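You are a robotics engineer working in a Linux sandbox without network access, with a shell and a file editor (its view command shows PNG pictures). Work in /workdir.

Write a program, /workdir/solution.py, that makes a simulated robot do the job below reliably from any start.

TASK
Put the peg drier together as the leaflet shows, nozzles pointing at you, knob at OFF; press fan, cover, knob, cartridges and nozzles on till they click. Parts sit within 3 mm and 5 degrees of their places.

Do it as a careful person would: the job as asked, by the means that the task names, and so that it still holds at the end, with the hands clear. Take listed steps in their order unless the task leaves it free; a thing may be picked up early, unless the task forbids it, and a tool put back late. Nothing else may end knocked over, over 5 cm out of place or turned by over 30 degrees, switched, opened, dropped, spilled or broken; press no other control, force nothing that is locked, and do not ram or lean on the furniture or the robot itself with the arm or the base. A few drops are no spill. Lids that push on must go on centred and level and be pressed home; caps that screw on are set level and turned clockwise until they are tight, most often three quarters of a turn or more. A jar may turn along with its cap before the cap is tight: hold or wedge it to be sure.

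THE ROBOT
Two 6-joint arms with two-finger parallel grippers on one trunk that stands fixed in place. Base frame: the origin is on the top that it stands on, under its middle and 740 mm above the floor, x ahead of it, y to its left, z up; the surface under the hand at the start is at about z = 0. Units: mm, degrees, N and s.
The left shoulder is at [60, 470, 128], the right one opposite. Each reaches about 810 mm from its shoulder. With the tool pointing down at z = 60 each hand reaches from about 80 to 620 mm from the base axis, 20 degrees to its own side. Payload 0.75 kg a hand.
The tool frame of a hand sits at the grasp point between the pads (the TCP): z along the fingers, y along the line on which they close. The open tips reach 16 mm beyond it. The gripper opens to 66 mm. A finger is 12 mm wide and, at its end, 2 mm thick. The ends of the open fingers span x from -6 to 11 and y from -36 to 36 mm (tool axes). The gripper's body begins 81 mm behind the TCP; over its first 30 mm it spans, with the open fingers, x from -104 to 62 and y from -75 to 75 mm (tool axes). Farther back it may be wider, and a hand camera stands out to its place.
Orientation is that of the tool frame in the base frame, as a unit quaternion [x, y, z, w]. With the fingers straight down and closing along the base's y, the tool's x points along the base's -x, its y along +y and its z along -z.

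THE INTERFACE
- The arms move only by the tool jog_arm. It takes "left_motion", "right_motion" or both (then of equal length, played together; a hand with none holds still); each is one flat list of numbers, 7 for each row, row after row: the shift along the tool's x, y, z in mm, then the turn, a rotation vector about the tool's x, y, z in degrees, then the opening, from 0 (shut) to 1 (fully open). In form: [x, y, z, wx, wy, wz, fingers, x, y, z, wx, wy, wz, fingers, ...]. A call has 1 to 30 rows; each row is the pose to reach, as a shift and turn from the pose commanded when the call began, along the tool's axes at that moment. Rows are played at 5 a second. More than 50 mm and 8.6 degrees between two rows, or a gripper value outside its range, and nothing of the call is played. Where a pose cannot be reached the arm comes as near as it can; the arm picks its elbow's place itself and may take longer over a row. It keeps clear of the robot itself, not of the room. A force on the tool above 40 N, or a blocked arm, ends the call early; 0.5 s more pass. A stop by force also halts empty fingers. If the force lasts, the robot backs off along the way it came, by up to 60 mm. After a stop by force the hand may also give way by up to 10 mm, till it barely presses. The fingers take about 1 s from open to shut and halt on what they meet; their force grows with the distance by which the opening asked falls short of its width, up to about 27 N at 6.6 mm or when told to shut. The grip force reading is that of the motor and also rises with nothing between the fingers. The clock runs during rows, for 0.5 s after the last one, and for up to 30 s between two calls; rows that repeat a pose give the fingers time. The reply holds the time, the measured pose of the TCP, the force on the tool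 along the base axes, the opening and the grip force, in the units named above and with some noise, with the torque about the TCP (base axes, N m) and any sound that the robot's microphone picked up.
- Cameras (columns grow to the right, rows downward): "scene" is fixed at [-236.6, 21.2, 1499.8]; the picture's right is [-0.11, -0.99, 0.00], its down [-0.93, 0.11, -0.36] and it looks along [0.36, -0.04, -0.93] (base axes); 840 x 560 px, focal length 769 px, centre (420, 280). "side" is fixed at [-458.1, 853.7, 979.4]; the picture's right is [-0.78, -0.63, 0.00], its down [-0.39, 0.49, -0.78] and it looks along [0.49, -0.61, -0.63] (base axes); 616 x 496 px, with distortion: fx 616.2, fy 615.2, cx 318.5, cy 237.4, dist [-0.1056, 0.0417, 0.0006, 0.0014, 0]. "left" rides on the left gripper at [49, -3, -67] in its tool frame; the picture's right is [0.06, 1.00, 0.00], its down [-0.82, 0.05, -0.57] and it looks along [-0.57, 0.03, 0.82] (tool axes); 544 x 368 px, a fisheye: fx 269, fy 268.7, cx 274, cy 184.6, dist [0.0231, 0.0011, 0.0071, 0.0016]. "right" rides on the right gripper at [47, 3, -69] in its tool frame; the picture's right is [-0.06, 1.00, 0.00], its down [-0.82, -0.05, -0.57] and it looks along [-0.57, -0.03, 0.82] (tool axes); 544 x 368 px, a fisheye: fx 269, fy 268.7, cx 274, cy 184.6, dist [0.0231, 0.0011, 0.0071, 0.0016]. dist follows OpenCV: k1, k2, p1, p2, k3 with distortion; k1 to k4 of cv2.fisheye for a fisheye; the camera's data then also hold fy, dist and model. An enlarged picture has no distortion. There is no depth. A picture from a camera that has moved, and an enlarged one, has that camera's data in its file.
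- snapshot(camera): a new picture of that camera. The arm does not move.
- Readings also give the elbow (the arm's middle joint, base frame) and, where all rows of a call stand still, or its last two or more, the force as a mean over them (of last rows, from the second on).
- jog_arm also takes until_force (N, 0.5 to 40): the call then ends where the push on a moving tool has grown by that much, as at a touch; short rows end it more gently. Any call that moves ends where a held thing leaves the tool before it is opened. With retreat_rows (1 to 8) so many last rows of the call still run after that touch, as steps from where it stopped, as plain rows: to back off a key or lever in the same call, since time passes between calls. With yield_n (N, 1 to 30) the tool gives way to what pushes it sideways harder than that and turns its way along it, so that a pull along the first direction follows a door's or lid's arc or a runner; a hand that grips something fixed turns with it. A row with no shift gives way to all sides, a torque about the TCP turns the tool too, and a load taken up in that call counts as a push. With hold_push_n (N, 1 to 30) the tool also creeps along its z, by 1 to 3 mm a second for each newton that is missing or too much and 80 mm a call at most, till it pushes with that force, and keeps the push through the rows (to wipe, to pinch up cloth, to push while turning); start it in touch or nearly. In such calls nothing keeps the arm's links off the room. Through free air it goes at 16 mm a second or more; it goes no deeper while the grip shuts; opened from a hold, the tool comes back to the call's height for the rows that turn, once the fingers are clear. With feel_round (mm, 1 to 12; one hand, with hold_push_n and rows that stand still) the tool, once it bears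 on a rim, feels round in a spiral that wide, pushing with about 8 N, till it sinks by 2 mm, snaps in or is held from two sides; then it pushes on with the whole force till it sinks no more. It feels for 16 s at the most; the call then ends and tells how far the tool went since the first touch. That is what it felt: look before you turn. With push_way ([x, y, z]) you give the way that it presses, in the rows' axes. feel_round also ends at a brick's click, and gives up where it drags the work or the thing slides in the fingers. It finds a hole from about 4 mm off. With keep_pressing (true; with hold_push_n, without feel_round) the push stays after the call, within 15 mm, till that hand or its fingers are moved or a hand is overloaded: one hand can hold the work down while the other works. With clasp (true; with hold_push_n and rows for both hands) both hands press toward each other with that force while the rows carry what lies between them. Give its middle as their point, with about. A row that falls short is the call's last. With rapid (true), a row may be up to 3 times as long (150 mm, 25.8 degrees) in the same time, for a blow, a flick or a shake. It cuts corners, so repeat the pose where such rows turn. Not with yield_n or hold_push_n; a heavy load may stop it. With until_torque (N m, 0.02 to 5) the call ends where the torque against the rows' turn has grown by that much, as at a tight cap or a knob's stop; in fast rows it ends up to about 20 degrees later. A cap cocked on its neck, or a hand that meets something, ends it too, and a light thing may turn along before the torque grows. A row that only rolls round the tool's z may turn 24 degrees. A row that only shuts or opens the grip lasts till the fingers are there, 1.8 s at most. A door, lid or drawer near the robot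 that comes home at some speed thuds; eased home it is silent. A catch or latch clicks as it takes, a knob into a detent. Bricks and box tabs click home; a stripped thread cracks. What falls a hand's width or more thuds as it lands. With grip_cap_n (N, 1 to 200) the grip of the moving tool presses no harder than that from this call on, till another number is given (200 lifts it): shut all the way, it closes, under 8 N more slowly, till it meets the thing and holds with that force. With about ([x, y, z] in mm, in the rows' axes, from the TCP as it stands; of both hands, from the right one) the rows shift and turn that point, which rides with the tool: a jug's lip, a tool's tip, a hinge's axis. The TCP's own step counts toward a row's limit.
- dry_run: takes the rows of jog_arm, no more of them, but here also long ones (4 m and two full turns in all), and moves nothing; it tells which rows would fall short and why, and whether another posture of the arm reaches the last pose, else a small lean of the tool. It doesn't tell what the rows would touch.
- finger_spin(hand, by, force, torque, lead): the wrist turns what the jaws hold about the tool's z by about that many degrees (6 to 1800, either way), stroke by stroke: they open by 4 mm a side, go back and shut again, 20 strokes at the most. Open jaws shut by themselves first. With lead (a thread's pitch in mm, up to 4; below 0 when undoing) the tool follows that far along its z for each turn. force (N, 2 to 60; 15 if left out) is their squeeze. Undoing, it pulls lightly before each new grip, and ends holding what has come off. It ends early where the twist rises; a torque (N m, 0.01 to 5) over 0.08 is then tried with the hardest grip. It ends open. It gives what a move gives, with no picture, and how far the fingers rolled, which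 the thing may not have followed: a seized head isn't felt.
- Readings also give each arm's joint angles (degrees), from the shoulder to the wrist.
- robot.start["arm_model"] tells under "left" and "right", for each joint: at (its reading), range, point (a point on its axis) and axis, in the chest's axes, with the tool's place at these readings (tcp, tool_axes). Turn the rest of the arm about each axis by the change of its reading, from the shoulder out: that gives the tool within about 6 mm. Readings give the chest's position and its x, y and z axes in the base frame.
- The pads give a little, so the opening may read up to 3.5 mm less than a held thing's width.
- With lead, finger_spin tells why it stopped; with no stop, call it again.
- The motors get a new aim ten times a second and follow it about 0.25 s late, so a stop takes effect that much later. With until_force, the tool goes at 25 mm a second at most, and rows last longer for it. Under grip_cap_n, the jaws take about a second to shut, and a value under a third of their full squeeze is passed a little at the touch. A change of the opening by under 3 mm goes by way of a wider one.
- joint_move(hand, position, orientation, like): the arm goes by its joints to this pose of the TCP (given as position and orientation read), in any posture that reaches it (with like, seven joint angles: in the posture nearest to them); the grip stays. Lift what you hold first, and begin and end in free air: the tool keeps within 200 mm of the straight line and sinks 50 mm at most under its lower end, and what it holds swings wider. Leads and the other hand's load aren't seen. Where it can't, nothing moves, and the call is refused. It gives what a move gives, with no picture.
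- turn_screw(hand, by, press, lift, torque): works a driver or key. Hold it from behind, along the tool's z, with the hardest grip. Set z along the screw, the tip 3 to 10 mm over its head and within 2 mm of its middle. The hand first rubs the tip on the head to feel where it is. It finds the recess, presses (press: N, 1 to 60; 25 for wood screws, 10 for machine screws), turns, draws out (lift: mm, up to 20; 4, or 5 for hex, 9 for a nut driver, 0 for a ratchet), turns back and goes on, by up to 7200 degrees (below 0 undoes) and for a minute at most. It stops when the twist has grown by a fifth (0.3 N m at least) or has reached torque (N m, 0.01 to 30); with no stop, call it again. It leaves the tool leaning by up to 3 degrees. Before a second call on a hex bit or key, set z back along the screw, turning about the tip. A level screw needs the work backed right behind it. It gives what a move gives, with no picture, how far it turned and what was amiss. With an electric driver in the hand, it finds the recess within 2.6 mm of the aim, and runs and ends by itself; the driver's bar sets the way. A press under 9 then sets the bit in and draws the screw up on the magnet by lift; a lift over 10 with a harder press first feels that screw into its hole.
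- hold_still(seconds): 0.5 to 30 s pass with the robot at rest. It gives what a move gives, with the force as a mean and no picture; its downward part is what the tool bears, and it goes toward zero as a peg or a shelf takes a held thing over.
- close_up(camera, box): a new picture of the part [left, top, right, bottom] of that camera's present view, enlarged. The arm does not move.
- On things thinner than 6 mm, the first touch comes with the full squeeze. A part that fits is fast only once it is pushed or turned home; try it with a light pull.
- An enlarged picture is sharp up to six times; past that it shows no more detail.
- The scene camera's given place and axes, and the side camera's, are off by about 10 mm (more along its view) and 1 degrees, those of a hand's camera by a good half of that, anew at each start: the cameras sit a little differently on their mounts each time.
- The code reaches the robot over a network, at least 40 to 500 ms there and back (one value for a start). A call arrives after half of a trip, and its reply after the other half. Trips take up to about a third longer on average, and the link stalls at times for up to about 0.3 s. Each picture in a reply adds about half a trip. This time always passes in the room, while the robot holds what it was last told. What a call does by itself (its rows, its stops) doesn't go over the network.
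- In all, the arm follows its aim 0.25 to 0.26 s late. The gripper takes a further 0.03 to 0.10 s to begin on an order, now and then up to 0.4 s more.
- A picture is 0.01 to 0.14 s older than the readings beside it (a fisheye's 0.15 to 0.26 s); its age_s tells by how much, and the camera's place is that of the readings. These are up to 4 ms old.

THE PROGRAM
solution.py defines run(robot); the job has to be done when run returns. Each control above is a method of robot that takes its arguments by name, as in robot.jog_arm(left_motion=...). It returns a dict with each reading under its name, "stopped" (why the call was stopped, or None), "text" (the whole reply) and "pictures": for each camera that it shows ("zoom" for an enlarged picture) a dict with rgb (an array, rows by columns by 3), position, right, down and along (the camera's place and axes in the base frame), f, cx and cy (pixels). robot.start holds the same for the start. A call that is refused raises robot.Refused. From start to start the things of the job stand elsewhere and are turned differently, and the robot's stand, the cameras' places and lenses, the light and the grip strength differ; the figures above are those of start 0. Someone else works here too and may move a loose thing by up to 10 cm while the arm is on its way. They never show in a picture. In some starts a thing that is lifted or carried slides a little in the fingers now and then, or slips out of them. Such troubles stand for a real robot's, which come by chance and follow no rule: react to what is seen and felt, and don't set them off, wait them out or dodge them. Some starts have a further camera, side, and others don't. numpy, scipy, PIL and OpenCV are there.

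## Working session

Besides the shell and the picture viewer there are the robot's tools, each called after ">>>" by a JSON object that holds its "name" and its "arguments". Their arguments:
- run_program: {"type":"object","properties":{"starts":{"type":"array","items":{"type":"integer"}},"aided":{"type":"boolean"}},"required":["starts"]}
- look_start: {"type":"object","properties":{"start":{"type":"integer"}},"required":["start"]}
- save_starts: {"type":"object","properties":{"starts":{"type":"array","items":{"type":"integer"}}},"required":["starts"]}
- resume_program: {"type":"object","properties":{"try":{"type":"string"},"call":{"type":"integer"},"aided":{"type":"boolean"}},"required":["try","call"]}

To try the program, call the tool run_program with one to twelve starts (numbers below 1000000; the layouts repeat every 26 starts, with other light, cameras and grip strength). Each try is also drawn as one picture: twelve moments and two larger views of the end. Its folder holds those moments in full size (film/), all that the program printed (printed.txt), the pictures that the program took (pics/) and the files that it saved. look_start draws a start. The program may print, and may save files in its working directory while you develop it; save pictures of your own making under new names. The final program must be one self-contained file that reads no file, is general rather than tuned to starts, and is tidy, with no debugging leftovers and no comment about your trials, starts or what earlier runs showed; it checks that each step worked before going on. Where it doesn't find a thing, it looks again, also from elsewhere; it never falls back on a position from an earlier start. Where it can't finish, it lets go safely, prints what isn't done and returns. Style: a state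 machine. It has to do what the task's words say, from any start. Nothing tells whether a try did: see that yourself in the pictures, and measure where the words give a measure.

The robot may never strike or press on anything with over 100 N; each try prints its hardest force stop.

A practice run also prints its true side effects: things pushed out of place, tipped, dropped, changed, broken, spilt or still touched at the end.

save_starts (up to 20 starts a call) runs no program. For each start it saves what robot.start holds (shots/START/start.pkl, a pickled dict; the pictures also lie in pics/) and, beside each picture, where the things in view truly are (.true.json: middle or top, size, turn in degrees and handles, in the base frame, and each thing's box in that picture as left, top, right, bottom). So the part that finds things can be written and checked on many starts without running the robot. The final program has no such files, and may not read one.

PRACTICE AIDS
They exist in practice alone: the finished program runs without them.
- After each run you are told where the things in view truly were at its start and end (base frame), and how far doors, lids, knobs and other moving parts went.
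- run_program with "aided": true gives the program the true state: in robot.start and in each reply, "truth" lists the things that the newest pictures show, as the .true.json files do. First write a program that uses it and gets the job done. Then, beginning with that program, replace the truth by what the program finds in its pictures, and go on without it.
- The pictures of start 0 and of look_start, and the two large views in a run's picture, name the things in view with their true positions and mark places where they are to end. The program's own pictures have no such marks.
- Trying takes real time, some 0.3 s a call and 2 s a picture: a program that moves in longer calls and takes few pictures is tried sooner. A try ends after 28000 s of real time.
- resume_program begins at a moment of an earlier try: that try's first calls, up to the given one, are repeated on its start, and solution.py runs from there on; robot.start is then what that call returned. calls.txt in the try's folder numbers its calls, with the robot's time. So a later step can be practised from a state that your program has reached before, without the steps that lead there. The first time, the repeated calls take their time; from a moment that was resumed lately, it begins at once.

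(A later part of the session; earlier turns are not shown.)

```bash
cd /workdir; cat src/e_survey.py
```

```text
# ---------------------------------------------------------------- finding things

TRUNK = [lathe((30, 0), (30, 620)), block((-200, 60), (-105, 105), (590, 760))]
FEET = [lathe((58, 0), (58, 30))] + [
    solid.at(shift(x, y)) for x, y, _ in SHOULDERS.values()
    for solid in (lathe((105, 0), (105, 22)), lathe((80, 0), (80, 175)), block((-200, 0), (-50, 50), (0, 75)))]
GUARDS = [lathe((112, 0), (113, 88)).at(shift(x, y)) for x, y, _ in SHOULDERS.values()]
FLOOR = block((-900, 1500), (-1200, 1500), (-60, -2))
WALLS = [block((400, 900), (-1200, 1500), (0, 1500)), block((-1200, 900), (-1000, -600), (0, 1500)),
         block((-900, 900), (640, 1500), (0, 300))]
CLUTTER = block((-300, 900), (-900, 1500), (-60, 170))
LEAST_MERIT = 0.45


def find_fixture(view, model, place, yaws, radius):
    """The pose of a large thing that stands within a radius of the place, turned by one of the angles."""
    coarse = view.part(np.array([(0, 0), view.size]), 0, 1 / 3)
    guesses = search(view, model, shift(*place) @ turn(Z, yaws), radius, view.screens)[:4]
    pose, agreement = best_of(fit([coarse], model, guess, [10, 10, 0.3, 0.2, 0.2, 2], 8, tries=2) for guess in guesses)
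    if agreement < 0.35:
        raise Setback(f"the {model.name} was not found")
    return level(pose, place[Z])


def find_base(view):
    """The base's pose as the view shows it; the white labels round the knob's pin tell its front."""
    guess = find_fixture(view, BASE, (320, 0, DECK), np.arange(0, 180, 3.0), 300)
    spots = np.vstack([LABELS + step for step in product(range(-6, 7, 2), range(-4, 5, 2), [0])])
    guess = max(guess @ turn(Z, np.array([0, 180])),
                key=lambda pose: sample(view.channel("bright"), view.pixels(carry(pose, spots))[None]).mean())
    return fit([view], BASE, guess, [10, 10, 20, 0.3, 0.3, 3], 4)[0]


def clues(view, shade):
    """The pixels that may belong to a part which shows in this shade."""
    if shade in HUES:
        return view.channel(shade) > 0.15
    slope = norm(np.dstack(np.gradient(view.channel("bright"))))
    return cv2.morphologyEx(np.uint8(slope > 0.03), cv2.MORPH_CLOSE, np.ones((9, 9))) & view.known > 0


def likeness(view, thing):
    """How far the picture shows a part's outline, and its colour within, from 0 to 1."""
    points = outline(view, thing.model, thing.pose)[0]
    inside = view.silhouette(thing.solids()) & (view.known > 0)
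    if not (len(points) and inside.any()):
        return 0.0
    shown = np.mean(view.shows(points) & ~view.hidden(points, view.screens, 1.5))
    if thing.model.shade in HUES:
        coloured = clues(view, thing.model.shade)[inside]
    else:
        coloured = (view.rgb[inside].mean(1) > 0.6) == (thing.model is TUBE)
    return np.sqrt(shown) * min(1.0, coloured.mean() / 0.6)


def play_of(thing, rise=1.5):
    """How far a resting part may be off a guess, along and about upright axes."""
    if thing.upright:
        return [8, 8, rise, 0.4, 0.4, 10 if thing.model.period else 0.1]
    return [8, 8, rise, 4, 4, 10]


def squared(model, pose):
    """The pose of a round part that lies or leans, spun so that its y axis is level."""
    if model.period or tilt_of(pose) < 10:
        return pose
    return pose @ turn(Z, np.degrees(np.arctan2(-pose[Z, Y], -pose[Z, X])))


class World:
    """What stands where."""

    def __init__(self):
        self.table, self.leaflet, self.rack, self.base = (Thing(model, None) for model in (TABLE, LEAFLET, RACK, BASE))
        self.steps, self.loose, self.refuted, self.in_hand = leaflet_steps(), [], [], None
        self.seats = [seat for step in self.steps for seat in step]

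    def at_seat(self, seat):
        return Thing(seat.model, self.base.pose @ seat.pose)

    @property
    def seated(self):
        return [self.at_seat(seat) for seat in self.seats if seat.filled]

    def beside(self, pose):
        """The solids of the parts that are seated elsewhere than over this pose."""
        return solids_of(thing for thing in self.seated if norm((thing.middle - place_of(pose))[:2]) > 55)

    def missing(self, model):
        wanted = sum(seat.model is model and not seat.filled for seat in self.seats)
        return wanted - sum(thing.model is model for thing in filter(None, [*self.loose, self.in_hand]))

    def forget(self, thing):
        self.loose.remove(thing)
        self.refuted.append(thing)

    def doubt(self, model):
        """Forgets the loose parts of one kind, and those of its colour, which may have been mixed up with them."""
        self.refuted += [thing for thing in self.loose if thing.model is model]
        self.loose = [thing for thing in self.loose if thing.model.shade != model.shade]

    def walls(self):
        return [wall.at(self.table.pose) for wall in WALLS]

    def fixtures(self):
        return self.walls() + TRUNK + FEET + solids_of([self.leaflet, self.rack])

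    def things(self, without=()):
        return solids_of(thing for thing in [self.base] + self.loose + self.seated if thing not in without)

    def obstacles(self, without=()):
        """All that an arm must keep clear of; the robot refuses to take a hand into the guards round its feet."""
        return [FLOOR] + GUARDS + self.fixtures() + self.things(without)

    def find_fixtures(self, view):
        arms = view.screens
        self.leaflet.pose = find_fixture(view, LEAFLET, (520, 0, 0), np.arange(-120, -59, 2.0), 200)
        self.rack.pose = find_fixture(view, RACK, (400, -300, 0), np.arange(0, 360, 4.0), 300)
        view.screens = arms + self.leaflet.solids() + FEET
        self.table.pose = find_fixture(view, TABLE, (320, -25, 0), np.arange(-3, 3.1, 0.5), 150)
        view.screens = arms

    def follow_base(self, view):
        """Finds the base anew unless it still stands where it stood."""
        pose, agreement = self.fit_base(view, self.base.pose)
        if agreement < 0.85:
            found = level(find_base(view), DECK)
            if self.seated and found[:3, X] @ self.base.pose[:3, X] < 0:
                found = found @ turn(Z, 180)
            pose, agreement = best_of([(pose, agreement), self.fit_base(view, found)])
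        if norm(motion_of(inv(self.base.pose) @ pose)) > 3:
            self.base.pose = level(pose, DECK)

    def fit_base(self, view, guess):
        arms = view.screens
        view.screens = arms + solids_of(Thing(seat.model, guess @ seat.pose) for seat in self.seats if seat.filled)
        found = fit([view], BASE, guess, [5, 5, 0.3, 0.1, 0.1, 2], 5)
        view.screens = arms
        return found

    def review(self, view):
        """Keeps the loose parts that the view hides, and those that it shows where a hand's camera saw them."""
        arms, kept = view.screens, []
        for thing in self.loose:
            view.screens = arms + TRUNK + self.leaflet.solids() + FEET + self.things([thing, self.base])
            near = view.part(view.pixels(thing.corners).clip(0, view.size), 30)
            points = carry(thing.pose, thing.model.beads[:, :3])
            pose, agreement = fit([near], thing.model, thing.pose, [4, 4, 0.3, 0.3, 0.3, 2], 6)
            hidden = np.mean(near.hidden(points, near.screens, 10) | ~near.shows(points)) > 0.5
            if hidden or thing.examined and agreement * likeness(near, Thing(thing.model, pose)) > 0.4:
                kept.append(thing)
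        self.loose, view.screens = kept, arms

    def floor_at(self, place, model):
        """The height of what a part would stand on there; tubes stand in the holes of the rack's ledge."""
        trays = solids_of(thing for thing in self.seated if thing.model is TRAY)
        tops = [solid for solid in self.rack.solids()[:1 if model is TUBE else 2] + self.base.solids()[:1] + trays
                if solid.heights(np.append(place[:2], solid.high[Z] - 3)).max() < 0]
        return max([solid.high[Z] for solid in tops], default=0.0)

    def onto_floor(self, view, model, pose):
        """The pose slid along the line of sight till the part rests on what is under it."""
        middle, corners = carry(pose, [model.middle])[0], carry(pose, model.corners)
        lowest = corners[:, Z].min()
        foot = corners[corners[:, Z] < lowest + 3].mean(0)
        for floor in (DECK + TRAY.height, DECK, 32, 8, 0):
            slide = view.point_at(view.pixels(middle), floor + middle[Z] - lowest) - middle
            if floor == 0 or abs(self.floor_at(foot + slide, model) - floor) < 3:
                return shift(*slide) @ pose

    def explanations(self, view, model, pixel, blanks):
        """Yields the ways in which a part of this kind could rest at the pixel, each after its merit."""
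        for index, rest in enumerate(model.rests):
            turns = turn(Z, np.arange(0, 360 if index else model.period + 1e-6, np.clip(500 / model.radius, 6, 15)))
            place = view.point_at(pixel, carry(rest, [model.middle])[0, Z])
            for guess in search(view, model, shift(*place[:2]) @ turns @ rest, model.radius + 8, blanks)[:3]:
                thing = Thing(model, search(view, model, self.onto_floor(view, model, guess)[None], 12, blanks)[0])
                near = view.part(view.pixels(thing.corners).clip(0, view.size), 30, 0.75)
                thing.pose, agreement = fit([near], model, thing.pose, play_of(thing, 6), 3, tries=2)
                merit = agreement * likeness(near, thing) * (1 if index == 0 else 0.9 if model.height > 35 else 0.6)
                thing.pose = squared(model, self.onto_floor(view, model, thing.pose))
                doubts = sum(other.model is model and norm(other.middle - thing.middle) < 12 for other in self.refuted)
                yield merit * 0.75 ** doubts, thing

    def find_parts(self, view):
        """Looks for the parts that are not yet accounted for, and adds them to the loose ones."""
        room = view.silhouette([block((-390, 390), (-588, 588), (-1, 0)).at(self.table.pose)])
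        rounds = [("teal", True), ("green", True), ("red", True), ("orange", True), ("any", False), ("any", True)]
        for shade, anywhere in rounds:
            wanted = [model for model in HOLDS if model.shade == shade for _ in range(self.missing(model))]
            backdrop = self.leaflet.solids() + view.screens + FEET * (shade == "any")
            backdrop += [] if anywhere else solids_of([self.base, self.rack])
            finds = self.patches(view, wanted, clues(view, shade) & room, backdrop) if wanted else []
            merits = np.array([[find[model][0] for model in wanted] for find in finds]).reshape(len(finds), len(wanted))
            for row, column in zip(*linear_sum_assignment(merits, maximize=True)):
                if merits[row, column] > LEAST_MERIT:
                    self.loose.append(finds[row][wanted[column]][1])

    def patches(self, view, wanted, mask, backdrop):
        """For each patch of the mask that may be one of the wanted parts, its best explanation as each kind."""
        scale, arms = view.scale_at(view.point_at(view.size / 2, 0)), view.screens
        known = solids_of(self.loose + [thing for thing in self.seated if thing.model is not TRAY or TRAY in wanted])
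        mask, finds, sure = mask & ~view.silhouette(backdrop + known, 5 / scale), [], 0
        for _ in range(16):
            _, density, _, pixel = cv2.minMaxLoc(cv2.blur(np.float32(mask), (int(16 / scale) | 1,) * 2))
            if density < 0.3 or sure == len(wanted):
                break
            view.screens = arms + known
            find = {model: max(self.explanations(view, model, pixel, known), key=itemgetter(0))
                    for model in dict.fromkeys(wanted)}
            merit, thing = max(find.values(), key=itemgetter(0))
            if merit > LEAST_MERIT:
                finds, known, sure = finds + [find], known + thing.solids(), sure + (merit > 0.6)
                mask &= ~view.silhouette(thing.solids(), 6 / scale)
            else:
                mask &= cv2.circle(np.ones(mask.shape, np.uint8), pixel, int(22 / scale), 0, -1) > 0
        view.screens = arms
        return finds
```

```bash
cd /workdir; cat src/h_job.py
```

```text
# ---------------------------------------------------------------- the job

UP = np.array([0, 0, 1.0])
MOST_SETBACKS = 40
MOST_MOVES = 90
MOST_STROKES = 8
MOST_CORRECTIONS = 2


class State(Enum):
    CALIBRATE = auto()
    SURVEY = auto()
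    SEARCH = auto()
    PLAN = auto()
    TURN_BASE = auto()
    EXAMINE = auto()
    APPROACH = auto()
    DRAG = auto()
    PICK = auto()
    SET_DOWN = auto()
    LINE_UP = auto()
    ENTER = auto()
    PRESS = auto()
    CHECK = auto()
    CORRECT = auto()
    RECOVER = auto()
    INSPECT = auto()
    GIVE_UP = auto()
    DONE = auto()


def halo(points, border):
    """The points, pushed out from their middle by a border."""
    return points + border * unit(points - (points.min(0) + points.max(0)) / 2)


def likeliest_offset(misses):
    """Where an opening most likely lies, given the offsets at which a part stood on its rim."""
    grid = np.array(list(product(np.arange(-3.6, 3.7, 0.3), repeat=2)))
    belief = np.exp(-norm(grid) / 1.1)
    for miss in misses:
        belief *= 1 - 0.92 * np.exp(-(norm(grid - miss) / 0.9) ** 4)
    return grid[(np.exp(-(norm(grid[:, None] - grid) / 0.8) ** 2) @ belief).argmax()]


class Job:
    """The state machine: each state is the method of its name, and gives the next state."""

    def __init__(self, robot):
        self.robot, self.world = robot, World()
        self.arms = [Arm(robot, side) for side in SHOULDERS]
        self.planner = Planner(self.world, self.arms)
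        self.rough_room = TRUNK + [CLUTTER]
        self.scene_error = np.eye(4)
        self.calibrated = False
        self.move, self.stroke, self.goal, self.misses = NO_MOVE, None, None, []
        self.setbacks = self.moves = self.strokes = self.searches = self.line_ups = self.checks = 0

    def run(self):
        state = State.CALIBRATE
        while state is not State.DONE:
            try:
                state = getattr(self, state.name.lower())()
            except (Setback, self.robot.Refused) as trouble:
                print(f"{state.name}: {trouble}")
                self.blame(state)
                state = State.RECOVER if self.setbacks < MOST_SETBACKS else State.GIVE_UP

    def blame(self, state):
        """Counts a setback, and makes the planner shun the pose of the hand at which it came."""
        self.setbacks += 1
        if state in (State.APPROACH, State.DRAG, State.PICK):
            self.planner.failures.append((self.move.arm, self.move.tool))
        elif state in (State.SET_DOWN, State.LINE_UP, State.ENTER, State.PRESS, State.CHECK, State.CORRECT):
            self.planner.failures.append((self.move.arm, self.tool_for(0)))

    # -------- moving and looking

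    def obstacles(self, arm):
        others = [solid for other in self.arms if other is not arm for solid in other.solids()]
        return (self.rough_room or self.world.obstacles()) + others

    def travel(self, arm, joints):
        arm.travel(joints, self.obstacles(arm))

    def stow(self, but=None):
        for arm in sorted(self.arms, key=lambda arm: -arm.tool[Z, 3]):
            if arm is not but and np.abs(arm.joints - STOWED).max() > 5:
                self.travel(arm, STOWED)

    def overview(self):
        self.stow()
        view = scene_view(self.robot)
        view.pose, view.screens = self.scene_error @ view.pose, [solid for arm in self.arms for solid in arm.solids()]
        return view

    def look(self, arm, points, subject):
        """A picture from the hand's camera, in which all things but the subject may block the sight."""
        view = arm.look(points)
        view.screens += self.world.things([subject])
        if arm.held and arm.held is not subject:
            view.screens += arm.carried.solids()
        return view

    def sight(self, arm, thing):
        """Measures a resting part with the hand's camera; forgets it if it is not there."""
        view, model = self.look(arm, halo(thing.corners, 22), thing), thing.model
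        guesses = [thing.pose]
        if view.pose[Z, Z] < -0.4:
            turns = turn(Z, np.arange(-16, 17, 8.0) if model.period or not thing.upright else [0])
            guesses += search(view, model, shift(*thing.middle) @ turns @ shift(*-thing.middle) @ thing.pose, 20)[:1]
        pose, agreement = best_of(fit([view], model, guess, play_of(thing), 4, tries=6) for guess in guesses)
        if agreement < 0.55 or likeness(view, Thing(model, pose)) < 0.4:
            self.world.forget(thing)
            raise Setback(f"the {model.name} is not where it was")
        thing.pose, thing.examined = pose, True

    def measure_held(self, arm):
        """Measures how the part sits between the fingers, searching widely if it has slid."""
        model = arm.held.model
        if arm.opening < HOLDS[model].widths.min() - 8:
            raise Setback(f"the {model.name} slipped out")
        agreement = self.fit_held(arm, 10, [(0, 0)], [1.5, 2, 1.5, 0.5, 1.2, 0.8], 4)
        if agreement < 0.8:
            grasp, slips = arm.grasp, product(range(-36, 37, 9), np.array([0, -0.1, 0.1, -0.2, 0.2]) * model.height)
            self.fit_held(arm, 35, slips, [6, 2, 6, 1, 8, 6], 8)
            better = self.fit_held(arm, 10, [(0, 0)], [3, 2, 3, 0.5, 3, 2], 4)
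            arm.grasp, agreement = best_of([(grasp, agreement + 0.08), (arm.grasp, better)])
        if agreement < 0.55:
            raise Setback(f"the {model.name} does not show in the hand")

    def fit_held(self, arm, border, slips, spread, reach):
        """Fits the held part to a new picture, starting from each slip: a turn in the pads and a slide along it."""
        view = arm.look(halo(arm.carried.corners, border))
        pad = arm.tool @ shift(z=PAD)
        guesses = [pad @ turn(Y, angle) @ inv(pad) @ arm.carried.pose @ shift(z=slide) for angle, slide in slips]
        pose, agreement = best_of(fit([view], arm.held.model, guess, spread, reach, pad, 1 + 5 // len(guesses))
                                  for guess in guesses)
        arm.grasp = inv(arm.tool) @ pose
        return agreement

    def measure_base(self, arm, point):
        """The base's pose as the hand's camera sees it round a point."""
        base, pivot = self.world.base, shift(point[X], point[Y], DECK)
        view = self.look(arm, np.vstack([carry(pivot, ring(115)), point + ring(40)]), base)
        pose, agreement = fit([view], BASE, base.pose, [3, 3, 0.4, 0.2, 0.2, 0.8], 4, pivot)
        if agreement < 0.75:
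            pose, agreement = best_of([(pose, agreement + 0.1),
                                       fit([view], BASE, base.pose, [15, 15, 0.4, 0.2, 0.2, 5], 14, pivot, 15)])
        if agreement < 0.65:
            raise Setback("the base is not where it was")
        if agreement > 0.85 or norm(motion_of(inv(base.pose) @ pose) * [1, 1, 0, 0, 0, 2]) > 4:
            base.pose = level(pose, DECK)
        return pose

    def measure_seat(self, arm, seat):
        """The base's pose, bent so that the seat's opening lies where the hand's camera sees it."""
        world = self.world
        spot = world.base.pose @ shift(*place_of(seat.pose)[:2])
        mouth = shift(z=seat.pose[Z, 3] + seat.entry) @ spot
        if seat.model not in (TUBE, NOZZLE):
            return self.measure_base(arm, place_of(mouth))
        model, guess, tilt = (COLLAR, spot, 0.1) if seat.model is TUBE else (TUBE, shift(z=-20) @ spot, 0.6)
        view = arm.look(carry(mouth, np.vstack([ring(40, 10), ring(40, -30)])))
        view.screens += arm.carried.solids() + world.beside(spot)
        pose, agreement = fit([view], model, guess, [4, 4, 0.3, tilt, tilt, 0.1], 6, mouth, 12)
        if agreement < 0.55:
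            raise Setback(f"the seat for the {seat.model.name} is not where it was")
        return pose @ inv(guess) @ world.base.pose

    def askew(self, degrees):
        """Whether the base's front looks past the robot by more than this."""
        return abs(wrap(yaw_of(self.world.base.pose) - FACING)) > degrees

    def height(self):
        """How far the held part is above its seat."""
        return self.move.arm.carried.pose[Z, 3] - self.goal[Z, 3]

    def offset(self):
        """How far the held part is beside its seat."""
        return (place_of(self.move.arm.carried.pose) - place_of(self.goal))[:2]

    def tool_for(self, height, offset=(0, 0)):
        """The tool's pose that holds the part so far above and beside its goal."""
        return shift(*offset, height) @ self.goal @ inv(self.move.arm.grasp)

    def touch_down(self, arm, height):
        """Lowers the held part in small steps till it bears on something near this height, or is well past it."""
        stalls = 0
        while self.height() > height - 5 and stalls < np.clip(2 + (self.height() - height) // 2, 2, 4):
            before = self.height()
            arm.lower(1.5)
            stalls = stalls + 1 if before - self.height() < 0.5 else 0

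    def take(self):
        """Moves the open hand onto the part and shuts it."""
        arm, thing, choice, hold, tool = attrgetter("arm", "thing", "choice", "hold", "tool")(self.move)
        arm.line(tool @ shift(z=-36), 10)
        arm.home_in(tool @ shift(z=-16), PAD_POINT, tool[:3, Z], 1.0)
        arm.ease(tool @ shift(z=-8), PAD_POINT)
        arm.ease(tool, PAD_POINT)
        arm.set_grip(0)
        if abs(arm.opening + 1.5 - hold.widths[choice[1]]) > 4:
            thing.examined = False
            raise Setback(f"the fingers did not shut on the {thing.model.name}")
        pad = shift(z=PAD)
        slip = motion_of(inv(arm.tool @ pad) @ tool @ pad) * [1, 0, 1, 0, 1, np.isfinite(hold.widths).all()]
        arm.grasp = pad @ pose_of(slip) @ inv(pad) @ inv(hold.grasps[choice])
        arm.held = self.world.in_hand = thing
        self.world.loose.remove(thing)

    def let_go(self, arm, pose):
        """Opens the hand while it bears down lightly, and draws it back from the part, which stays at the pose."""
        thing, hold = arm.held, HOLDS[arm.held.model]
        arm.press(arm.tool, place_of(arm.grasp), 3)
        arm.set_grip(hold.opening)
        self.drop_claim(arm)
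        thing.pose = pose
        self.world.loose.append(thing)
        arm.line(arm.tool @ shift(z=-hold.back), 9)

    def drop_claim(self, arm):
        arm.held, self.world.in_hand = None, None

    # -------- states: finding out

    def calibrate(self):
        """Finds the base, and corrects both arms and the scene camera by looking at it."""
        world, sightings = self.world, {}
        for arm in self.arms:
            arm.take_aim(arm.command)
        view = self.overview()
        seen = find_base(view)
        world.base.pose = level(seen, DECK)
        world.find_fixtures(view)
        self.rough_room = TRUNK + [CLUTTER] + [solid.grown(25) for solid in world.walls() + world.leaflet.solids()]
        for arm in self.arms:
            self.stow(but=arm)
            for joints in calibration_postures(arm, place_of(world.base.pose), self.obstacles(arm)):
                self.travel(arm, joints)
                close = arm.look(world.base.corners)
                radius = 70 if len(sightings.get(arm, ())) < 2 else 30
                guess = search(close, BASE, world.base.pose @ turn(Z, np.arange(-10, 11, 2.0)), radius)[0]
                pose, agreement = fit([close], BASE, guess, [20, 20, 20, 5, 5, 5], 10, tries=10)
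                if agreement > 0.6:
                    sightings.setdefault(arm, []).append((arm.joints - arm.offsets, inv(close.pose) @ pose))
                    misfits = adjust(sightings, world.base)
        if min(len(sightings.get(arm, ())) for arm in self.arms) < 5 or np.sort(misfits)[-2] > 2.5:
            raise Setback("the sightings of the base do not agree")
        self.scene_error = world.base.pose @ inv(seen) @ self.scene_error
        self.calibrated = True
        return State.SURVEY

    def survey(self):
        """Finds everything from above."""
        world, view = self.world, self.overview()
        world.follow_base(view)
        if self.rough_room:
            world.find_fixtures(view)
        world.review(view)
        world.find_parts(view)
        return State.SEARCH

    def search(self):
        """Looks over the table with the hands' cameras for the parts that the scene camera does not show."""
        world = self.world
        self.rough_room = world.obstacles() + [CLUTTER]
        grid = [np.array([x, y, 0.0]) for y in (-420, -140, 140, 420) for x in (130, 380, 590)]
        for place in [thing.middle for thing in world.refuted[-1:]] + [place_of(world.base.pose)] + grid:
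            if not any(world.missing(model) > 0 for model in HOLDS):
                break
            for arm in sorted(self.arms, key=lambda arm: norm(place_of(arm.foot) - place)):
                self.stow(but=arm)
                postures, leans = viewpoints(arm, place, 400 - 40 * (self.searches % 3), self.obstacles(arm))
                if len(postures):
                    self.travel(arm, postures[(leans + 0.1 * norm(postures - arm.joints)).argmin()])
                    world.find_parts(arm.look(place + ring(230)))
                    break
        self.searches += 1
        self.rough_room = None
        return State.PLAN

    def plan(self):
        """Chooses what to do next."""
        world = self.world
        self.moves, self.line_ups, self.checks, self.misses = self.moves + 1, 0, 0, []
        step = next((step for step in world.steps if not all(seat.filled for seat in step)), None)
        if self.moves > MOST_MOVES:
            return State.GIVE_UP
        if world.in_hand:
            self.move = self.planner.put_away(self.move)
            return State.GIVE_UP if self.move is NO_MOVE else State.SET_DOWN
        collars_free = not any(thing.model is TRAY for thing in world.seated)
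        if self.askew(8 if self.strokes and not world.seated else 20) and collars_free and self.strokes < MOST_STROKES:
            move, self.stroke = self.planner.next_for_base()
            if self.stroke:
                return State.TURN_BASE
            if move is NO_MOVE:
                self.strokes += 3
                raise Setback("there is no way to turn the base")
        elif step is None:
            return State.INSPECT
        else:
            move = self.planner.next_move(step)
        if move is NO_MOVE:
            self.setbacks += MOST_SETBACKS // 8
            world.doubt(step[0].model)
            raise Setback(f"no {step[0].model.name} can be brought to its place")
        self.move = move
        self.stow(but=move.arm)
        return State.APPROACH if move.thing.upright or move.thing.examined else State.EXAMINE

    def examine(self):
        """Finds out from two sides how a part lies."""
        arm, thing, views = self.move.arm, self.move.thing, []
        thing.examined = True
        postures = viewpoints(arm, thing.middle, 190 + thing.model.radius, self.obstacles(arm), 15)[0]
        ways, last = unit(place_of(arm.tool_at(postures) @ arm.camera) - thing.middle), UP
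        for apart in (0.0, 0.6) if len(postures) else ():
            chosen = (200 * np.abs(norm(ways - last) - apart) + 0.2 * norm(postures - arm.joints)).argmin()
            self.travel(arm, postures[chosen])
            views, last = views + [self.look(arm, thing.middle + ring(thing.model.radius + 45), thing)], ways[chosen]
        if views:
            guesses = [thing] + [guess for view in views for _, guess in
                                 self.world.explanations(view, thing.model, view.pixels(thing.middle), [])]
            pose, agreement = best_of(fit(views, thing.model, guess.pose, [8, 8, 6, 6, 6, 10], 4, tries=2)
                                      for guess in guesses)
            if agreement * max(likeness(view, Thing(thing.model, pose)) for view in views) < 0.45:
                self.world.forget(thing)
                raise Setback(f"the {thing.model.name} is not where it was")
            thing.pose = squared(thing.model, pose)
        return State.PLAN

    # -------- states: handling

    def turn_base(self):
        """Grips two opposite collars and takes the base along its path, pulling the harder the more it lags."""
        (path, tools), self.strokes = self.stroke, self.strokes + 1
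        self.stow(but=self.arms[0])
        for arm in self.arms:
            arm.grip = COLLAR_OPENING / FULL_OPENING
            self.travel(arm, arm.solve(tools[arm][0]))
            tool = level(self.measure_base(arm, place_of(tools[arm][1])), DECK) @ inv(path[0]) @ tools[arm][1]
            if norm(place_of(tool) - place_of(tools[arm][1])) > 20:
                raise Setback("the base is not where it was")
            arm.line(shift(z=28) @ tool, 10)
            arm.home_in(shift(z=6) @ tool, PAD_POINT, -UP, 1.0)
            arm.ease(shift(z=3) @ tool, PAD_POINT)
            arm.ease(tool, PAD_POINT)
            arm.set_grip(0)
        grips = {arm: inv(path[0]) @ arm.tool for arm in self.arms}
        pulls = {arm: np.array([0, 0, 2.0]) for arm in self.arms}
        for pose in [*path[1:], path[-1], path[-1]]:
            if any(abs(arm.opening - 32) > 4 for arm in self.arms):
                raise Setback("the fingers are not on the collars")
            jog_together({arm: arm.drag(pose @ grips[arm], pulls[arm]) for arm in self.arms})
            self.world.base.pose = pose
            for arm in self.arms:
                pulls[arm][:2] = 0.8 * pulls[arm][:2] - 0.25 * arm.miss(pose @ grips[arm], PAD_POINT)[:2]
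        for arm in self.arms:
            arm.play([arm.command_for(arm.joints, 0)])
        for arm in self.arms:
            arm.set_grip(COLLAR_OPENING)
            arm.line(shift(z=50) @ arm.tool, 8)
        return State.SURVEY

    def approach(self):
        """Brings the open hand before the part and looks at it."""
        move, planned = self.move, self.move.thing.pose
        move.arm.grip = move.hold.opening / FULL_OPENING
        self.travel(move.arm, move.arm.solve(move.tool @ shift(z=-move.hold.back)))
        self.sight(move.arm, move.thing)
        if norm(motion_of(inv(planned) @ move.thing.pose)) > 12:
            return State.PLAN
        return State.DRAG if move.dragged else State.PICK

    def drag(self):
        """Hooks the fingers into a tray and pulls it clear of what hems it in."""
        arm, thing, tool = self.move.arm, self.move.thing, self.move.tool
        pull = place_of(self.move.goal) - place_of(thing.pose)
        arm.line(tool @ shift(z=-20), 10)
        arm.ease(tool, PAD_POINT)
        arm.line(shift(*pull + HOOK_PLAY * unit(pull)) @ tool, 5)
        thing.pose = self.move.goal
        arm.line(self.move.tool, 8)
        arm.line(self.move.tool @ shift(z=-HOOK.back), 9)
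        self.sight(arm, thing)
        return State.PLAN

    def pick(self):
        """Grips the part and lifts it."""
        arm = self.move.arm
        self.take()
        arm.line(shift(z=45) @ arm.tool, 8)
        arm.clicked = False
        return State.LINE_UP if self.move.seat else State.SET_DOWN

    def set_down(self):
        """Stands or lays the held part on the table."""
        arm, thing, self.goal = self.move.arm, self.move.thing, self.move.goal
        self.travel(arm, arm.solve(self.tool_for(40)))
        with suppress(Setback):
            self.measure_held(arm)
        arm.line(self.tool_for(14), 9)
        arm.ease(self.tool_for(5), place_of(arm.grasp))
        self.touch_down(arm, 0)
        self.let_go(arm, shift(*self.offset()) @ self.goal)
        self.sight(arm, thing)
        return State.PLAN

    def line_up(self):
        """Holds the part beside its seat and measures the one against the other."""
        arm, seat, world = self.move.arm, self.move.seat, self.world
        self.goal, self.line_ups = world.base.pose @ self.move.goal, self.line_ups + 1
        if self.line_ups > 3:
            raise Setback(f"the {seat.model.name} does not go home")
        posture, shown = self.peek(arm, seat)
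        self.travel(arm, posture)
        self.measure_held(arm)
        if shown > 0.1:
            self.goal = self.measure_seat(arm, seat) @ self.move.goal
        arm.line(self.tool_for(seat.entry + 22), 10)
        return State.ENTER

    def peek(self, arm, seat):
        """A posture over the seat, so far aside that the camera sees past the part, and the share of it that shows."""
        offsets = np.vstack([ring(distance, height, 12) for distance in (20, 35, 50, 75, 105) for height in (0, 45)])
        offsets = np.vstack([offsets, np.zeros(3)])
        tools = shift(*offsets.T) @ self.tool_for(seat.entry + 30)
        joints = arm.solve(tools)
        joints, tools, offsets = (each[slack(joints) > -2] for each in (joints, tools, offsets))
        if not len(joints):
            raise Setback(f"the {arm.side} arm cannot reach the seat")
        gaps = arm.gaps(joints, self.obstacles(arm), load=arm.load(), limit=12)
        edges = carry(self.goal, ring(16, seat.entry))
        if seat.model not in (TUBE, NOZZLE):
            edges = carry(self.world.base.pose, BASE.marks["bright"][:, :3])
            edges = edges[norm(edges - place_of(self.goal)).argsort()[:240:4]]
        in_hand = [solid.at(inv(arm.tool)) for solid in arm.fingers() + arm.carried.solids()]
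        around = self.world.beside(self.goal)
        shown = np.array([arm.sees(carry(inv(tool), edges), in_hand + [solid.at(inv(tool)) for solid in around]).mean()
                          for tool in tools])
        best = (gaps / 6 + 1.5 * np.sqrt(shown) + 6 * shown.clip(0, 0.2) - norm(offsets) / 120).argmax()
        return joints[best], shown[best]

    def enter(self):
        """Lowers the part into the seat's opening, trying beside it where it stands on the rim."""
        arm, entry, misses = self.move.arm, self.move.seat.entry, self.misses
        for _ in range(3 + self.line_ups):
            offset = likeliest_offset(misses)
            arm.ease(self.tool_for(entry + 16, offset), place_of(arm.grasp))
            if misses:
                self.measure_held(arm)
            arm.home_in(self.tool_for(entry, offset), place_of(arm.grasp), -UP, 0.35)
            self.touch_down(arm, entry)
            if self.height() < entry - 3 or arm.clicked:
                return State.PRESS
            misses.append(self.offset())
        arm.line(self.tool_for(entry + 30), 8)
        return State.LINE_UP

    def press(self):
        """Pushes the part down, harder where it does not give, till it clicks or is home."""
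        arm, seat, force = self.move.arm, self.move.seat, 0
        offset = self.offset()
        while force < (28 if seat.clicks else 14) and not arm.clicked:
            before = self.height()
            if force:
                arm.press(self.tool_for(before - 3.5, (offset + self.offset()) / 2), place_of(arm.grasp), force)
            else:
                arm.lower(3.5)
            if before - self.height() < 1:
                if not seat.clicks and force and self.height() < seat.slack:
                    break
                force += 5
        if not arm.clicked and self.height() > seat.slack:
            arm.line(self.tool_for(seat.entry + 30, self.offset()), 6)
            return State.LINE_UP
        return State.CHECK

    def check(self):
        """Lets go of the part and measures how it sits."""
        arm, thing, seat, home = self.move.arm, self.move.thing, self.move.seat, self.goal
        self.checks += 1
        if arm.held:
            self.let_go(arm, home)
        if seat.model in (NOZZLE, FILTER) and self.checks <= MOST_CORRECTIONS:
            self.face(arm, thing)
        view = self.look(arm, halo(thing.corners, 14), thing)
        pose, agreement = best_of(fit([view], seat.model, shift(z=height) @ home, [2, 2, 1, 2, 2, 4], 4, home, 6)
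                                  for height in (0, seat.entry))
        thing.pose = pose if agreement > 0.5 else home
        tilt = tilt_of(thing.pose)
        rise = thing.pose[Z, 3] - home[Z, 3] + 25 * np.radians(tilt)
        shows_home = (agreement > 0.5 or seat.model is FAN) and rise < seat.slack and tilt < 4.5
        if not (arm.clicked or shows_home):
            raise Setback(f"the {seat.model.name} does not sit in its place")
        twist = abs(wrap(yaw_of(thing.pose) - yaw_of(home))) * (seat.model in (KNOB, NOZZLE))
        crooked = max(twist, (tilt - 1.5) * (seat.model is NOZZLE)) > 2.5 + 20 * max(0.9 - agreement, 0)
        if self.checks <= MOST_CORRECTIONS and (crooked or seat.clicks and not arm.clicked):
            return State.CORRECT
        self.world.loose.remove(thing)
        seat.filled, arm.clicked = True, False
        return State.PLAN

    def face(self, arm, thing):
        """Moves the camera if it sees a nozzle from the side or the filter from above, where a turn hardly shows."""
        axis, bound = (X, 0.6) if thing.model is NOZZLE else (Z, 0.8)

        def blindness(tools):
            return np.abs(unit(place_of(tools @ arm.camera) - thing.middle) @ thing.pose[:3, axis]) / (1 - bound)

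        if blindness(arm.tool) > bound / (1 - bound):
            postures = viewpoints(arm, thing.middle, 170, self.obstacles(arm), 15)[0]
            if len(postures):
                costs = 130 * blindness(arm.tool_at(postures)) + norm(postures - arm.joints)
                self.travel(arm, postures[costs.argmin()])

    def correct(self):
        """Grips the seated part again, to set it straight and to press it home."""
        arm = self.move.arm
        self.travel(arm, arm.solve(self.move.tool @ shift(z=-self.move.hold.back)))
        self.take()
        arm.press(self.tool_for(self.height(), self.offset()), place_of(arm.grasp), 5)
        return State.PRESS

    # -------- states: recovering and ending

    def recover(self):
        """Takes each hand back from whatever it touches."""
        for arm in self.arms:
            arm.settle()
            if arm.held and arm.clicked and self.line_ups:
                return State.CHECK
            if arm.held and arm.opening < HOLDS[arm.held.model].widths.min() - 8:
                self.drop_claim(arm)
            if not arm.held and arm.grip == 0:
                arm.set_grip(max(arm.opening + 15, COLLAR_OPENING))
            if not self.rough_room:
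                arm.back_off(self.obstacles(arm))
        if self.checks and self.move.arm.clicked:
            return State.CHECK
        return State.SURVEY if self.calibrated else State.CALIBRATE

    def inspect(self):
        """Takes the hands clear."""
        self.stow()
        print("Not done: turning the drier to the robot" if self.askew(20) else "The drier is put together.")
        return State.DONE

    def give_up(self):
        """Sets down what is held, takes the hands clear and tells what is not done."""
        for action in (self.recover, self.free_hand, self.stow):
            with suppress(Setback, self.robot.Refused):
                action()
        left = [seat.model.name for seat in self.world.seats if not seat.filled]
        print("Not done:", ", ".join(left) or "turning the drier to the robot")
        return State.DONE

    def free_hand(self):
        if self.world.in_hand:
            self.move = self.planner.put_away(self.move)
            if self.move is not NO_MOVE:
                self.set_down()


def run(robot):
    Job(robot).run()
```

```bash
cd /workdir; cat src/f_plan.py
```

```text
# ---------------------------------------------------------------- planning

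HEADINGS = np.arange(0, 360, 15.0)
LEANS = (-90, -75, -60, -48, -35, -25, -12, 0, 12, 25, 35, 48, 60, 75, 90)
FACING = -90.0
COLLAR_OPENING = 50.0
HOOK_PLAY = 16.0


class Hold:
    """The ways to grip one kind of part: a row for each place of the pads and lean, a column for each heading.

    `widths` gives the part's width between the pads at the headings that suit it, or at any.
    """

    def __init__(self, model, places, widths, best_lean=0.0):
        self.model = model
        rows = np.array([(*place, lean, rank) for rank, place in enumerate(places) for lean in LEANS])
        aside, height, self.leans, rank = rows.T[..., None]
        self.grasps = turn(Z, HEADINGS) @ shift(aside, 0, height) @ turn(Y, 180 + self.leans) @ shift(z=-PAD)
        self.widths = np.array([widths.get(heading % 180, widths.get("any", np.inf)) for heading in HEADINGS])
        self.opening = min(max(widths.values()) + 15, FULL_OPENING)
        self.back = max(60, model.height - height.min() + 30)
        unsuited = np.where(np.isinf(self.widths), np.inf, 0)
        self.costs = np.minimum(((self.leans - best_lean) / 30) ** 2, 3) + rank.clip(0, 1) + unsuited
        beads = np.vstack([hand_beads(self.opening), [48, 0, -68, 30]])
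        way_in = self.grasps[:, :, None] @ shift(z=np.array([0, -15, -30, -50]))
        self.costs[clearance(carry(way_in, beads[:, :3]), beads[:, 3], model.solids, 10).min(2) < 2.5] = np.inf

    def turned(self, costs, angle):
        """The costs of the grasps once the part is turned by the angle."""
        return np.roll(costs, -round(angle / 15), axis=1)

    def over_turns(self, costs):
        """The least cost of each grasp over the turns that leave the part looking the same, and that turn."""
        angles = np.arange(0, 360, self.model.period or 15)
        options = np.array([self.turned(costs, angle) for angle in angles])
        return options.min(0), angles[options.argmin(0)]


HOLDS = {hold.model: hold for hold in (
    Hold(FAN, [(0, 23)], {"any": 14}),
    Hold(FILTER, [(0, 18)], {"any": 51}),
    Hold(COVER, [(0, 16)], {"any": 59}),
    Hold(CARTRIDGE, [(0, 28)], {90: 18, 0: 30}),
    Hold(KNOB, [(0, 11)], {"any": 32}),
    Hold(TRAY, [(0, 10), (25, 10), (-25, 10)], {90: 58}),
    Hold(TUBE, [(0, 120), (0, 85), (0, 50)], {"any": 30}, -10),
    Hold(NOZZLE, [(0, 25)], {"any": 34}, -10),
)}
TRAY_WALLS = [block((x - 1, x + 1), (-85, 85), (0, 16)) for x in (-28, 28)]
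HOOK = Hold(Model("inside of a tray", None, [block((-29, 29), (-85, 85), (0, 2)), *TRAY_WALLS]), [(0, 13)], {"any": 0})


@dataclass
class Move:
    """One arm takes a part, with one of the grasps of a Hold, to a pose on the table or in a seat."""
    cost: float
    arm: Arm = None
    thing: Thing = None
    choice: tuple = None
    goal: np.ndarray = None
    seat: Seat = None
    dragged: bool = False

    @property
    def hold(self):
        return HOOK if self.dragged else HOLDS[self.thing.model]

    @property
    def tool(self):
        """The pose in which the hand takes the part."""
        return self.thing.pose @ self.hold.grasps[self.choice]


NO_MOVE = Move(np.inf)


def cheapest(moves):
    return min([NO_MOVE, *moves], key=lambda move: move.cost)


def least(costs):
    """The least of the costs, and its row and column."""
    return costs.min(), np.unravel_index(costs.argmin(), costs.shape)


def strain(joints):
    """A cost for postures near a joint's limit or at full stretch."""
    room, stretch = slack(joints), (55 - joints[..., 2]).clip(0)
    return np.where(room > 0, 4 / (room.clip(0) + 2) + (stretch / 14) ** 2, np.inf)


def viewpoints(arm, target, distance, solids, room=25):
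    """Clear postures from which the hand's camera sees the target, above the fingers, at that distance."""
    lean, heading, spin = np.array([(0, 0, spin) for spin in range(0, 360, 30)]
                                   + list(product((16, 32, 45), range(0, 360, 45), range(0, 360, 30)))).T
    sights = shift(*target) @ turn(Z, heading) @ turn(Y, 180 + lean) @ turn(Z, spin) @ shift(z=-distance)
    joints = arm.solve(sights @ inv(arm.camera @ turn(X, 12)))
    good = slack(joints) > 5
    if good.any():
        good[good] = arm.gaps(joints[good], solids, load=arm.load()) > room
    return joints[good], lean[good]


class Planner:
    """Chooses which arm takes which part where, and how the base is turned."""

    def __init__(self, world, arms):
        self.world, self.arms = world, arms
        self.failures = []

    def costs(self, arm, hold, pose, solids, lift=40.0, among=True):
        """For each grasp of a part at this pose, how awkward it is to reach, leave and lift from there."""
        tools = pose @ hold.grasps
        stations = [tools, tools @ shift(z=-25), tools @ shift(z=-hold.back), shift(z=lift) @ tools]
        joints = arm.solve(np.stack(stations, 2))
        costs = strain(joints).max(2)
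        costs[(np.ptp(joints, axis=2).max(-1) > 60) | ~np.asarray(among)] = np.inf
        possible = np.isfinite(costs)
        if possible.any():
            gaps = arm.gaps(joints[possible], solids, hold.opening, limit=16).min(1)
            costs[possible] += np.where(gaps > 1.5, 16 / gaps.clip(1) - 1, np.inf)
        for tool in (tool for failed, tool in self.failures if failed is arm):
            apart = motion_of(inv(tool) @ tools.reshape(-1, 4, 4)).reshape(*costs.shape, 6)
            costs += 6 * np.exp(-(norm(apart) / 40) ** 2)
        return costs

    def pick_costs(self, arm, thing, without=()):
        hold, solids = HOLDS[thing.model], self.world.obstacles([thing, *without])
        return hold.costs + self.costs(arm, hold, thing.pose, solids, among=np.isfinite(hold.costs))

    def seat_costs(self, arm, seat, solids):
        hold, well = HOLDS[seat.model], 9 * (seat.model is FAN)
        pose = shift(z=well) @ self.world.at_seat(seat).pose
        elbows = np.nan_to_num(arm.solve(shift(z=seat.entry) @ pose @ hold.grasps)[..., 2])
        unsure = (hold.leans / 35) ** 4 + ((61 - elbows).clip(0) / (6 if seat.model in (TUBE, TRAY) else 12)) ** 2
        unsure += 5 * np.cos(np.radians(HEADINGS)) ** 4 * (seat.model is NOZZLE)
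        return hold.over_turns(self.costs(arm, hold, pose, solids, seat.entry + 30) + unsure)

    def spots(self, model, arms, solids, count):
        """Roomy places on the table within the reach of all these arms, best first."""
        places = np.array(list(product(range(80, 600, 15), range(-570, 571, 15), [12.0])))
        places = places[(np.abs(carry(inv(self.world.table.pose), places)[:, :2]) < (360, 540)).all(1)]
        costs = sum(((norm(places - place_of(arm.foot)) - 400) / 200) ** 6 for arm in arms)
        places, costs = places[costs < 14], costs[costs < 14]
        gaps = clearance(places[:, None], np.array([min(model.radius, 28)]), solids, 70)
        costs, chosen = costs + np.where(gaps > 8, 100 / gaps.clip(1), np.inf), []
        while len(chosen) < count and np.isfinite(costs).any():
            chosen += [shift(*places[costs.argmin(), :2])]
            costs[norm(places - places[costs.argmin()]) < 40] = np.inf
        return chosen

    def set_downs(self, arm, picks, onward=None, keep_out=(), without=()):
        """Yields moves that stand a part on the table; `picks` maps parts of one kind to their grasps' costs.

        `onward` is an arm that is to take the part from there, with the costs of its grasps at the seat.
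        """
        picks = {thing: costs for thing, costs in picks.items() if np.isfinite(costs).any()}
        if not picks:
            return
        model = next(iter(picks)).model
        hold, arms = HOLDS[model], {arm, onward[0] if onward else arm}
        things = self.world.fixtures() + self.world.things([*without, *(picks if len(picks) == 1 else ())])
        for spot in self.spots(model, arms, things + list(keep_out), 6):
            there = {each: self.costs(each, hold, spot, things + GUARDS + [FLOOR]) for each in arms}
            gaps = Thing(model, spot @ turn(Z, HEADINGS)).gap(things + list(keep_out))
            for angle, gap in zip(HEADINGS[gaps > 6], gaps[gaps > 6]):
                later = (hold.costs + hold.turned(there[onward[0]], angle) + onward[1]).min() if onward else 0
                for thing, costs in picks.items():
                    cost, choice = least(costs + hold.turned(there[arm], angle))
                    yield Move(cost + later + 40 / gap, arm, thing, choice, spot @ turn(Z, angle))

    def lay_downs(self, arm, thing, picks, without=()):
        """Yields moves that lay a lying part where it is easier to stand up; `picks` are its grasps' costs."""
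        model, hold = thing.model, HOLDS[thing.model]
        if thing.upright or not model.lies or np.isinf(picks).all():
            return
        rest = max(model.lies, key=lambda rest: rest[Z, :3] @ thing.pose[Z, :3])
        from_above = np.isfinite(hold.costs) & (tilt_of(rest @ hold.grasps) > 130)
        things = self.world.fixtures() + self.world.things([thing, *without])
        for spot in self.spots(model, [arm], things, 4):
            standing = self.costs(arm, hold, spot, things + GUARDS + [FLOOR]).min(1, keepdims=True)
            for pose in spot @ turn(Z, HEADINGS[::2]) @ rest:
                gap = Thing(model, pose).gap(things)
                if gap > 10:
                    there = self.costs(arm, hold, pose, things + GUARDS + [FLOOR], among=from_above)
                    cost, choice = least(picks + there)
                    yield Move(cost + (hold.costs + there + standing).min() + 40 / gap, arm, thing, choice, pose)

    def drags(self, thing, without=()):
        """Yields moves that hook the fingers into a tray and pull it sideways, to where they can straddle it."""
        if thing.model is not TRAY or not thing.upright:
            return
        solids, things = self.world.obstacles([thing, *without]), self.world.things([thing, *without])
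        for arm, distance in product(self.arms, (-60, -35, 35, 60)):
            goal = thing.pose @ shift(distance)
            on_table = (np.abs(carry(inv(self.world.table.pose) @ goal, TRAY.corners)[:, :2]) < (400, 600)).all()
            if on_table and Thing(TRAY, goal).gap(self.world.fixtures() + things) > 3:
                ends = thing.pose, goal @ shift(np.sign(distance) * HOOK_PLAY)
                cost, choice = least(HOOK.costs + sum(self.costs(arm, HOOK, pose, solids) for pose in ends))
                later = min((HOLDS[TRAY].costs + self.costs(each, HOLDS[TRAY], goal, solids)).min() for each in self.arms)
                yield Move(cost + later + 2, arm, thing, choice, goal, dragged=True)

    def toward(self, seat, without=()):
        """The best first move for filling a seat: straight there, or by way of the table."""
        loose, room = [thing for thing in self.world.loose if thing not in without], self.world.at_seat(seat).solids()
        squatters = {thing for thing in loose if thing.gap(room) < -3}
        things = [thing for thing in loose if thing.model is seat.model and squatters <= {thing}]
        picks = {arm: {thing: self.pick_costs(arm, thing, without) for thing in things} for arm in self.arms}
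        places = {arm: self.seat_costs(arm, seat, self.world.obstacles(without)) for arm in self.arms}
        moves = []
        for arm, thing in product(self.arms, things):
            cost, choice = least(picks[arm][thing] + places[arm][0])
            moves += [Move(cost - 3, arm, thing, choice, seat.pose @ turn(Z, places[arm][1][choice]), seat)]
        for arm, other in product(self.arms, repeat=2):
            floor = min([costs.min() for costs in picks[arm].values()], default=np.inf) + places[other][0].min()
            if floor + 3 < cheapest(moves).cost:
                moves += self.set_downs(arm, picks[arm], (other, places[other][0]), without=without)
        onward = min((costs + HOLDS[seat.model].costs).min() for costs, _ in places.values()) + 6
        for arm, thing in product(self.arms, things):
            if picks[arm][thing].min() + onward + 6 < cheapest(moves).cost:
                moves += [replace(move, cost=move.cost + onward)
                          for move in self.lay_downs(arm, thing, picks[arm][thing], without)]
        for thing in things:
            if onward + 4 < cheapest(moves).cost:
                moves += [replace(move, cost=move.cost + onward) for move in self.drags(thing, without)]
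        return cheapest(moves)

    def aside(self, thing, keep_out):
        """The best move that gets a part out of the way."""
        picks = {arm: self.pick_costs(arm, thing) for arm in self.arms}
        move = cheapest(move for arm in self.arms for move in self.set_downs(arm, {thing: picks[arm]}, None, keep_out))
        if move is NO_MOVE:
            move = cheapest(move for arm in self.arms for move in self.lay_downs(arm, thing, picks[arm]))
        if min(costs.min() for costs in picks.values()) > 8:
            move = cheapest([move, *self.drags(thing)])
        return move

    def put_away(self, move):
        """The best way to free a hand that is in the middle of a move."""
        picks = np.full(move.hold.costs.shape, np.inf)
        picks[move.choice] = 0
        best = cheapest(self.set_downs(move.arm, {move.thing: picks}))
        return cheapest(self.lay_downs(move.arm, move.thing, picks)) if best is NO_MOVE else best

    def hemmed_in(self, seat, step):
        """How hard a seat would be to reach if it were the last of its step."""
        others = solids_of(self.world.at_seat(other) for other in step if other is not seat)
        solids = self.world.obstacles(self.world.loose) + others
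        return min((self.seat_costs(arm, seat, solids)[0] + HOLDS[seat.model].costs).min() for arm in self.arms)

    def next_move(self, step):
        """The next move of a step, which may be to shift a part that is in the way."""
        seats = [seat for seat in step if not seat.filled]
        if len(seats) > 1:
            seats.sort(key=lambda seat: -self.hemmed_in(seat, step))
        move = self.toward(seats[0])
        if move is not NO_MOVE:
            return move
        loose = self.world.loose
        wanted = [thing for thing in loose if thing.model is seats[0].model] + [self.world.at_seat(seats[0])]
        for thing in sorted(loose, key=lambda thing: min(norm(thing.middle - near.middle) for near in wanted)):
            if self.toward(seats[0], [thing]) is not NO_MOVE:
                keep_out = [lathe((130, 0), (130, 60)).at(level(near.pose, 0)) for near in wanted + [thing]]
                move = self.aside(thing, keep_out)
                if move is not NO_MOVE:
                    return move
        return cheapest(self.toward(seat) for seat in seats[1:])

    def base_paths(self):
        """Ways to slide the base to a free place and turn its front to the robot, best first.

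        Each comes with the poses of its first stroke, the room it sweeps and the parts that stand there.
        """
        start, fixtures = self.world.base.pose, self.world.fixtures()
        rim = np.vstack([rectangle(0, 0, z, 162, 97, spacing=20)[:, :3] for z in (-50, -12)] + [BASE.solids[0].corners])
        needed, options = wrap(FACING - yaw_of(start)), []
        angles = [angle + 3 * np.sign(angle) for angle in (needed, needed - 360 * np.sign(needed)) if abs(angle) < 200]
        for x, y, angle, wait in product(range(255, 346, 15), range(-60, 91, 15), angles, (0, 3, 6)):
            turns = np.append(np.zeros(wait), np.linspace(0, angle, 8 + int(abs(angle) / 7)))
            slide = np.array([x, y, DECK]) - place_of(start)
            path = shift(*np.outer(slide, np.minimum(np.arange(len(turns)) / 7, 1))) @ start @ turn(Z, turns)
            gaps = clearance(carry(path, rim), np.zeros(1), fixtures, 15)
            if gaps.min() < min(gaps[0] - 1, 10) or gaps[7:].min() < 10:
                continue
            swept = [BASE.solids[0].at(pose) for pose in path]
            ahead = [thing for thing in self.world.loose if thing.gap(swept) < 10]
            first = path[np.abs(turns) <= (abs(angle) / 2 if abs(angle) > 110 else 111)]
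            cost = len(ahead) + np.hypot(x - 300, y + 10) / 50 + norm(slide) * (1 + wait / 3) / 100 + abs(angle) / 100
            options += [(cost, first, swept, ahead)]
        return [option[1:] for option in sorted(options, key=lambda option: option[0])]

    def collar_paths(self, path):
        """Tool poses for two hands that come down on opposite collars, take the base along the path and rise."""
        lean, heading = np.array(list(product((0, -12, 12, -24, 24), HEADINGS))).T
        hands = shift(z=4.5 + np.abs(lean) / 12) @ turn(Z, heading) @ turn(Y, 180 + lean) @ shift(-3, 0, -13)
        raised = np.vstack([shift(z=50) @ path[:1], path, shift(z=50) @ path[-1:]])
        solids, best = self.world.obstacles([self.world.base]), (np.inf, None)
        for x, y in SOCKETS:
            total, tools, others = 0.0, {}, []
            for arm, way in zip(self.arms, (1, -1)):
                options = raised @ shift(way * x, way * y) @ hands[:, None]
                joints = arm.solve(options)
                costs = strain(joints).max(1) + (lean / 15) ** 2
                costs[np.abs(np.diff(joints, axis=1)).max((1, 2)) > 25] = np.inf
                possible = np.isfinite(costs)
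                if not possible.any():
                    break
                gaps = np.min([arm.gaps(joints[possible, k], solids + (others[k] if others else []), COLLAR_OPENING)
                               for k in range(len(raised))], 0)
                costs[possible] += np.where(gaps > 8, 60 / gaps.clip(1), np.inf)
                total, tools[arm] = total + costs.min(), options[costs.argmin()]
                others = [arm.solids(posture) for posture in joints[costs.argmin()]] if np.isfinite(total) else []
            else:
                best = min(best, (total, tools), key=lambda entry: entry[0])
        return best[1]

    def next_for_base(self):
        """What to do next for turning the base: a move that clears a part away, or else the hands' paths."""
        for path, swept, ahead in self.base_paths()[:12]:
            moves = (self.aside(thing, swept) for thing in ahead)
            move = next((move for move in moves if move is not NO_MOVE), NO_MOVE)
            tools = None if ahead else self.collar_paths(path)
            if tools or move is not NO_MOVE:
                return move, tools and (path, tools)
        return NO_MOVE, None
```

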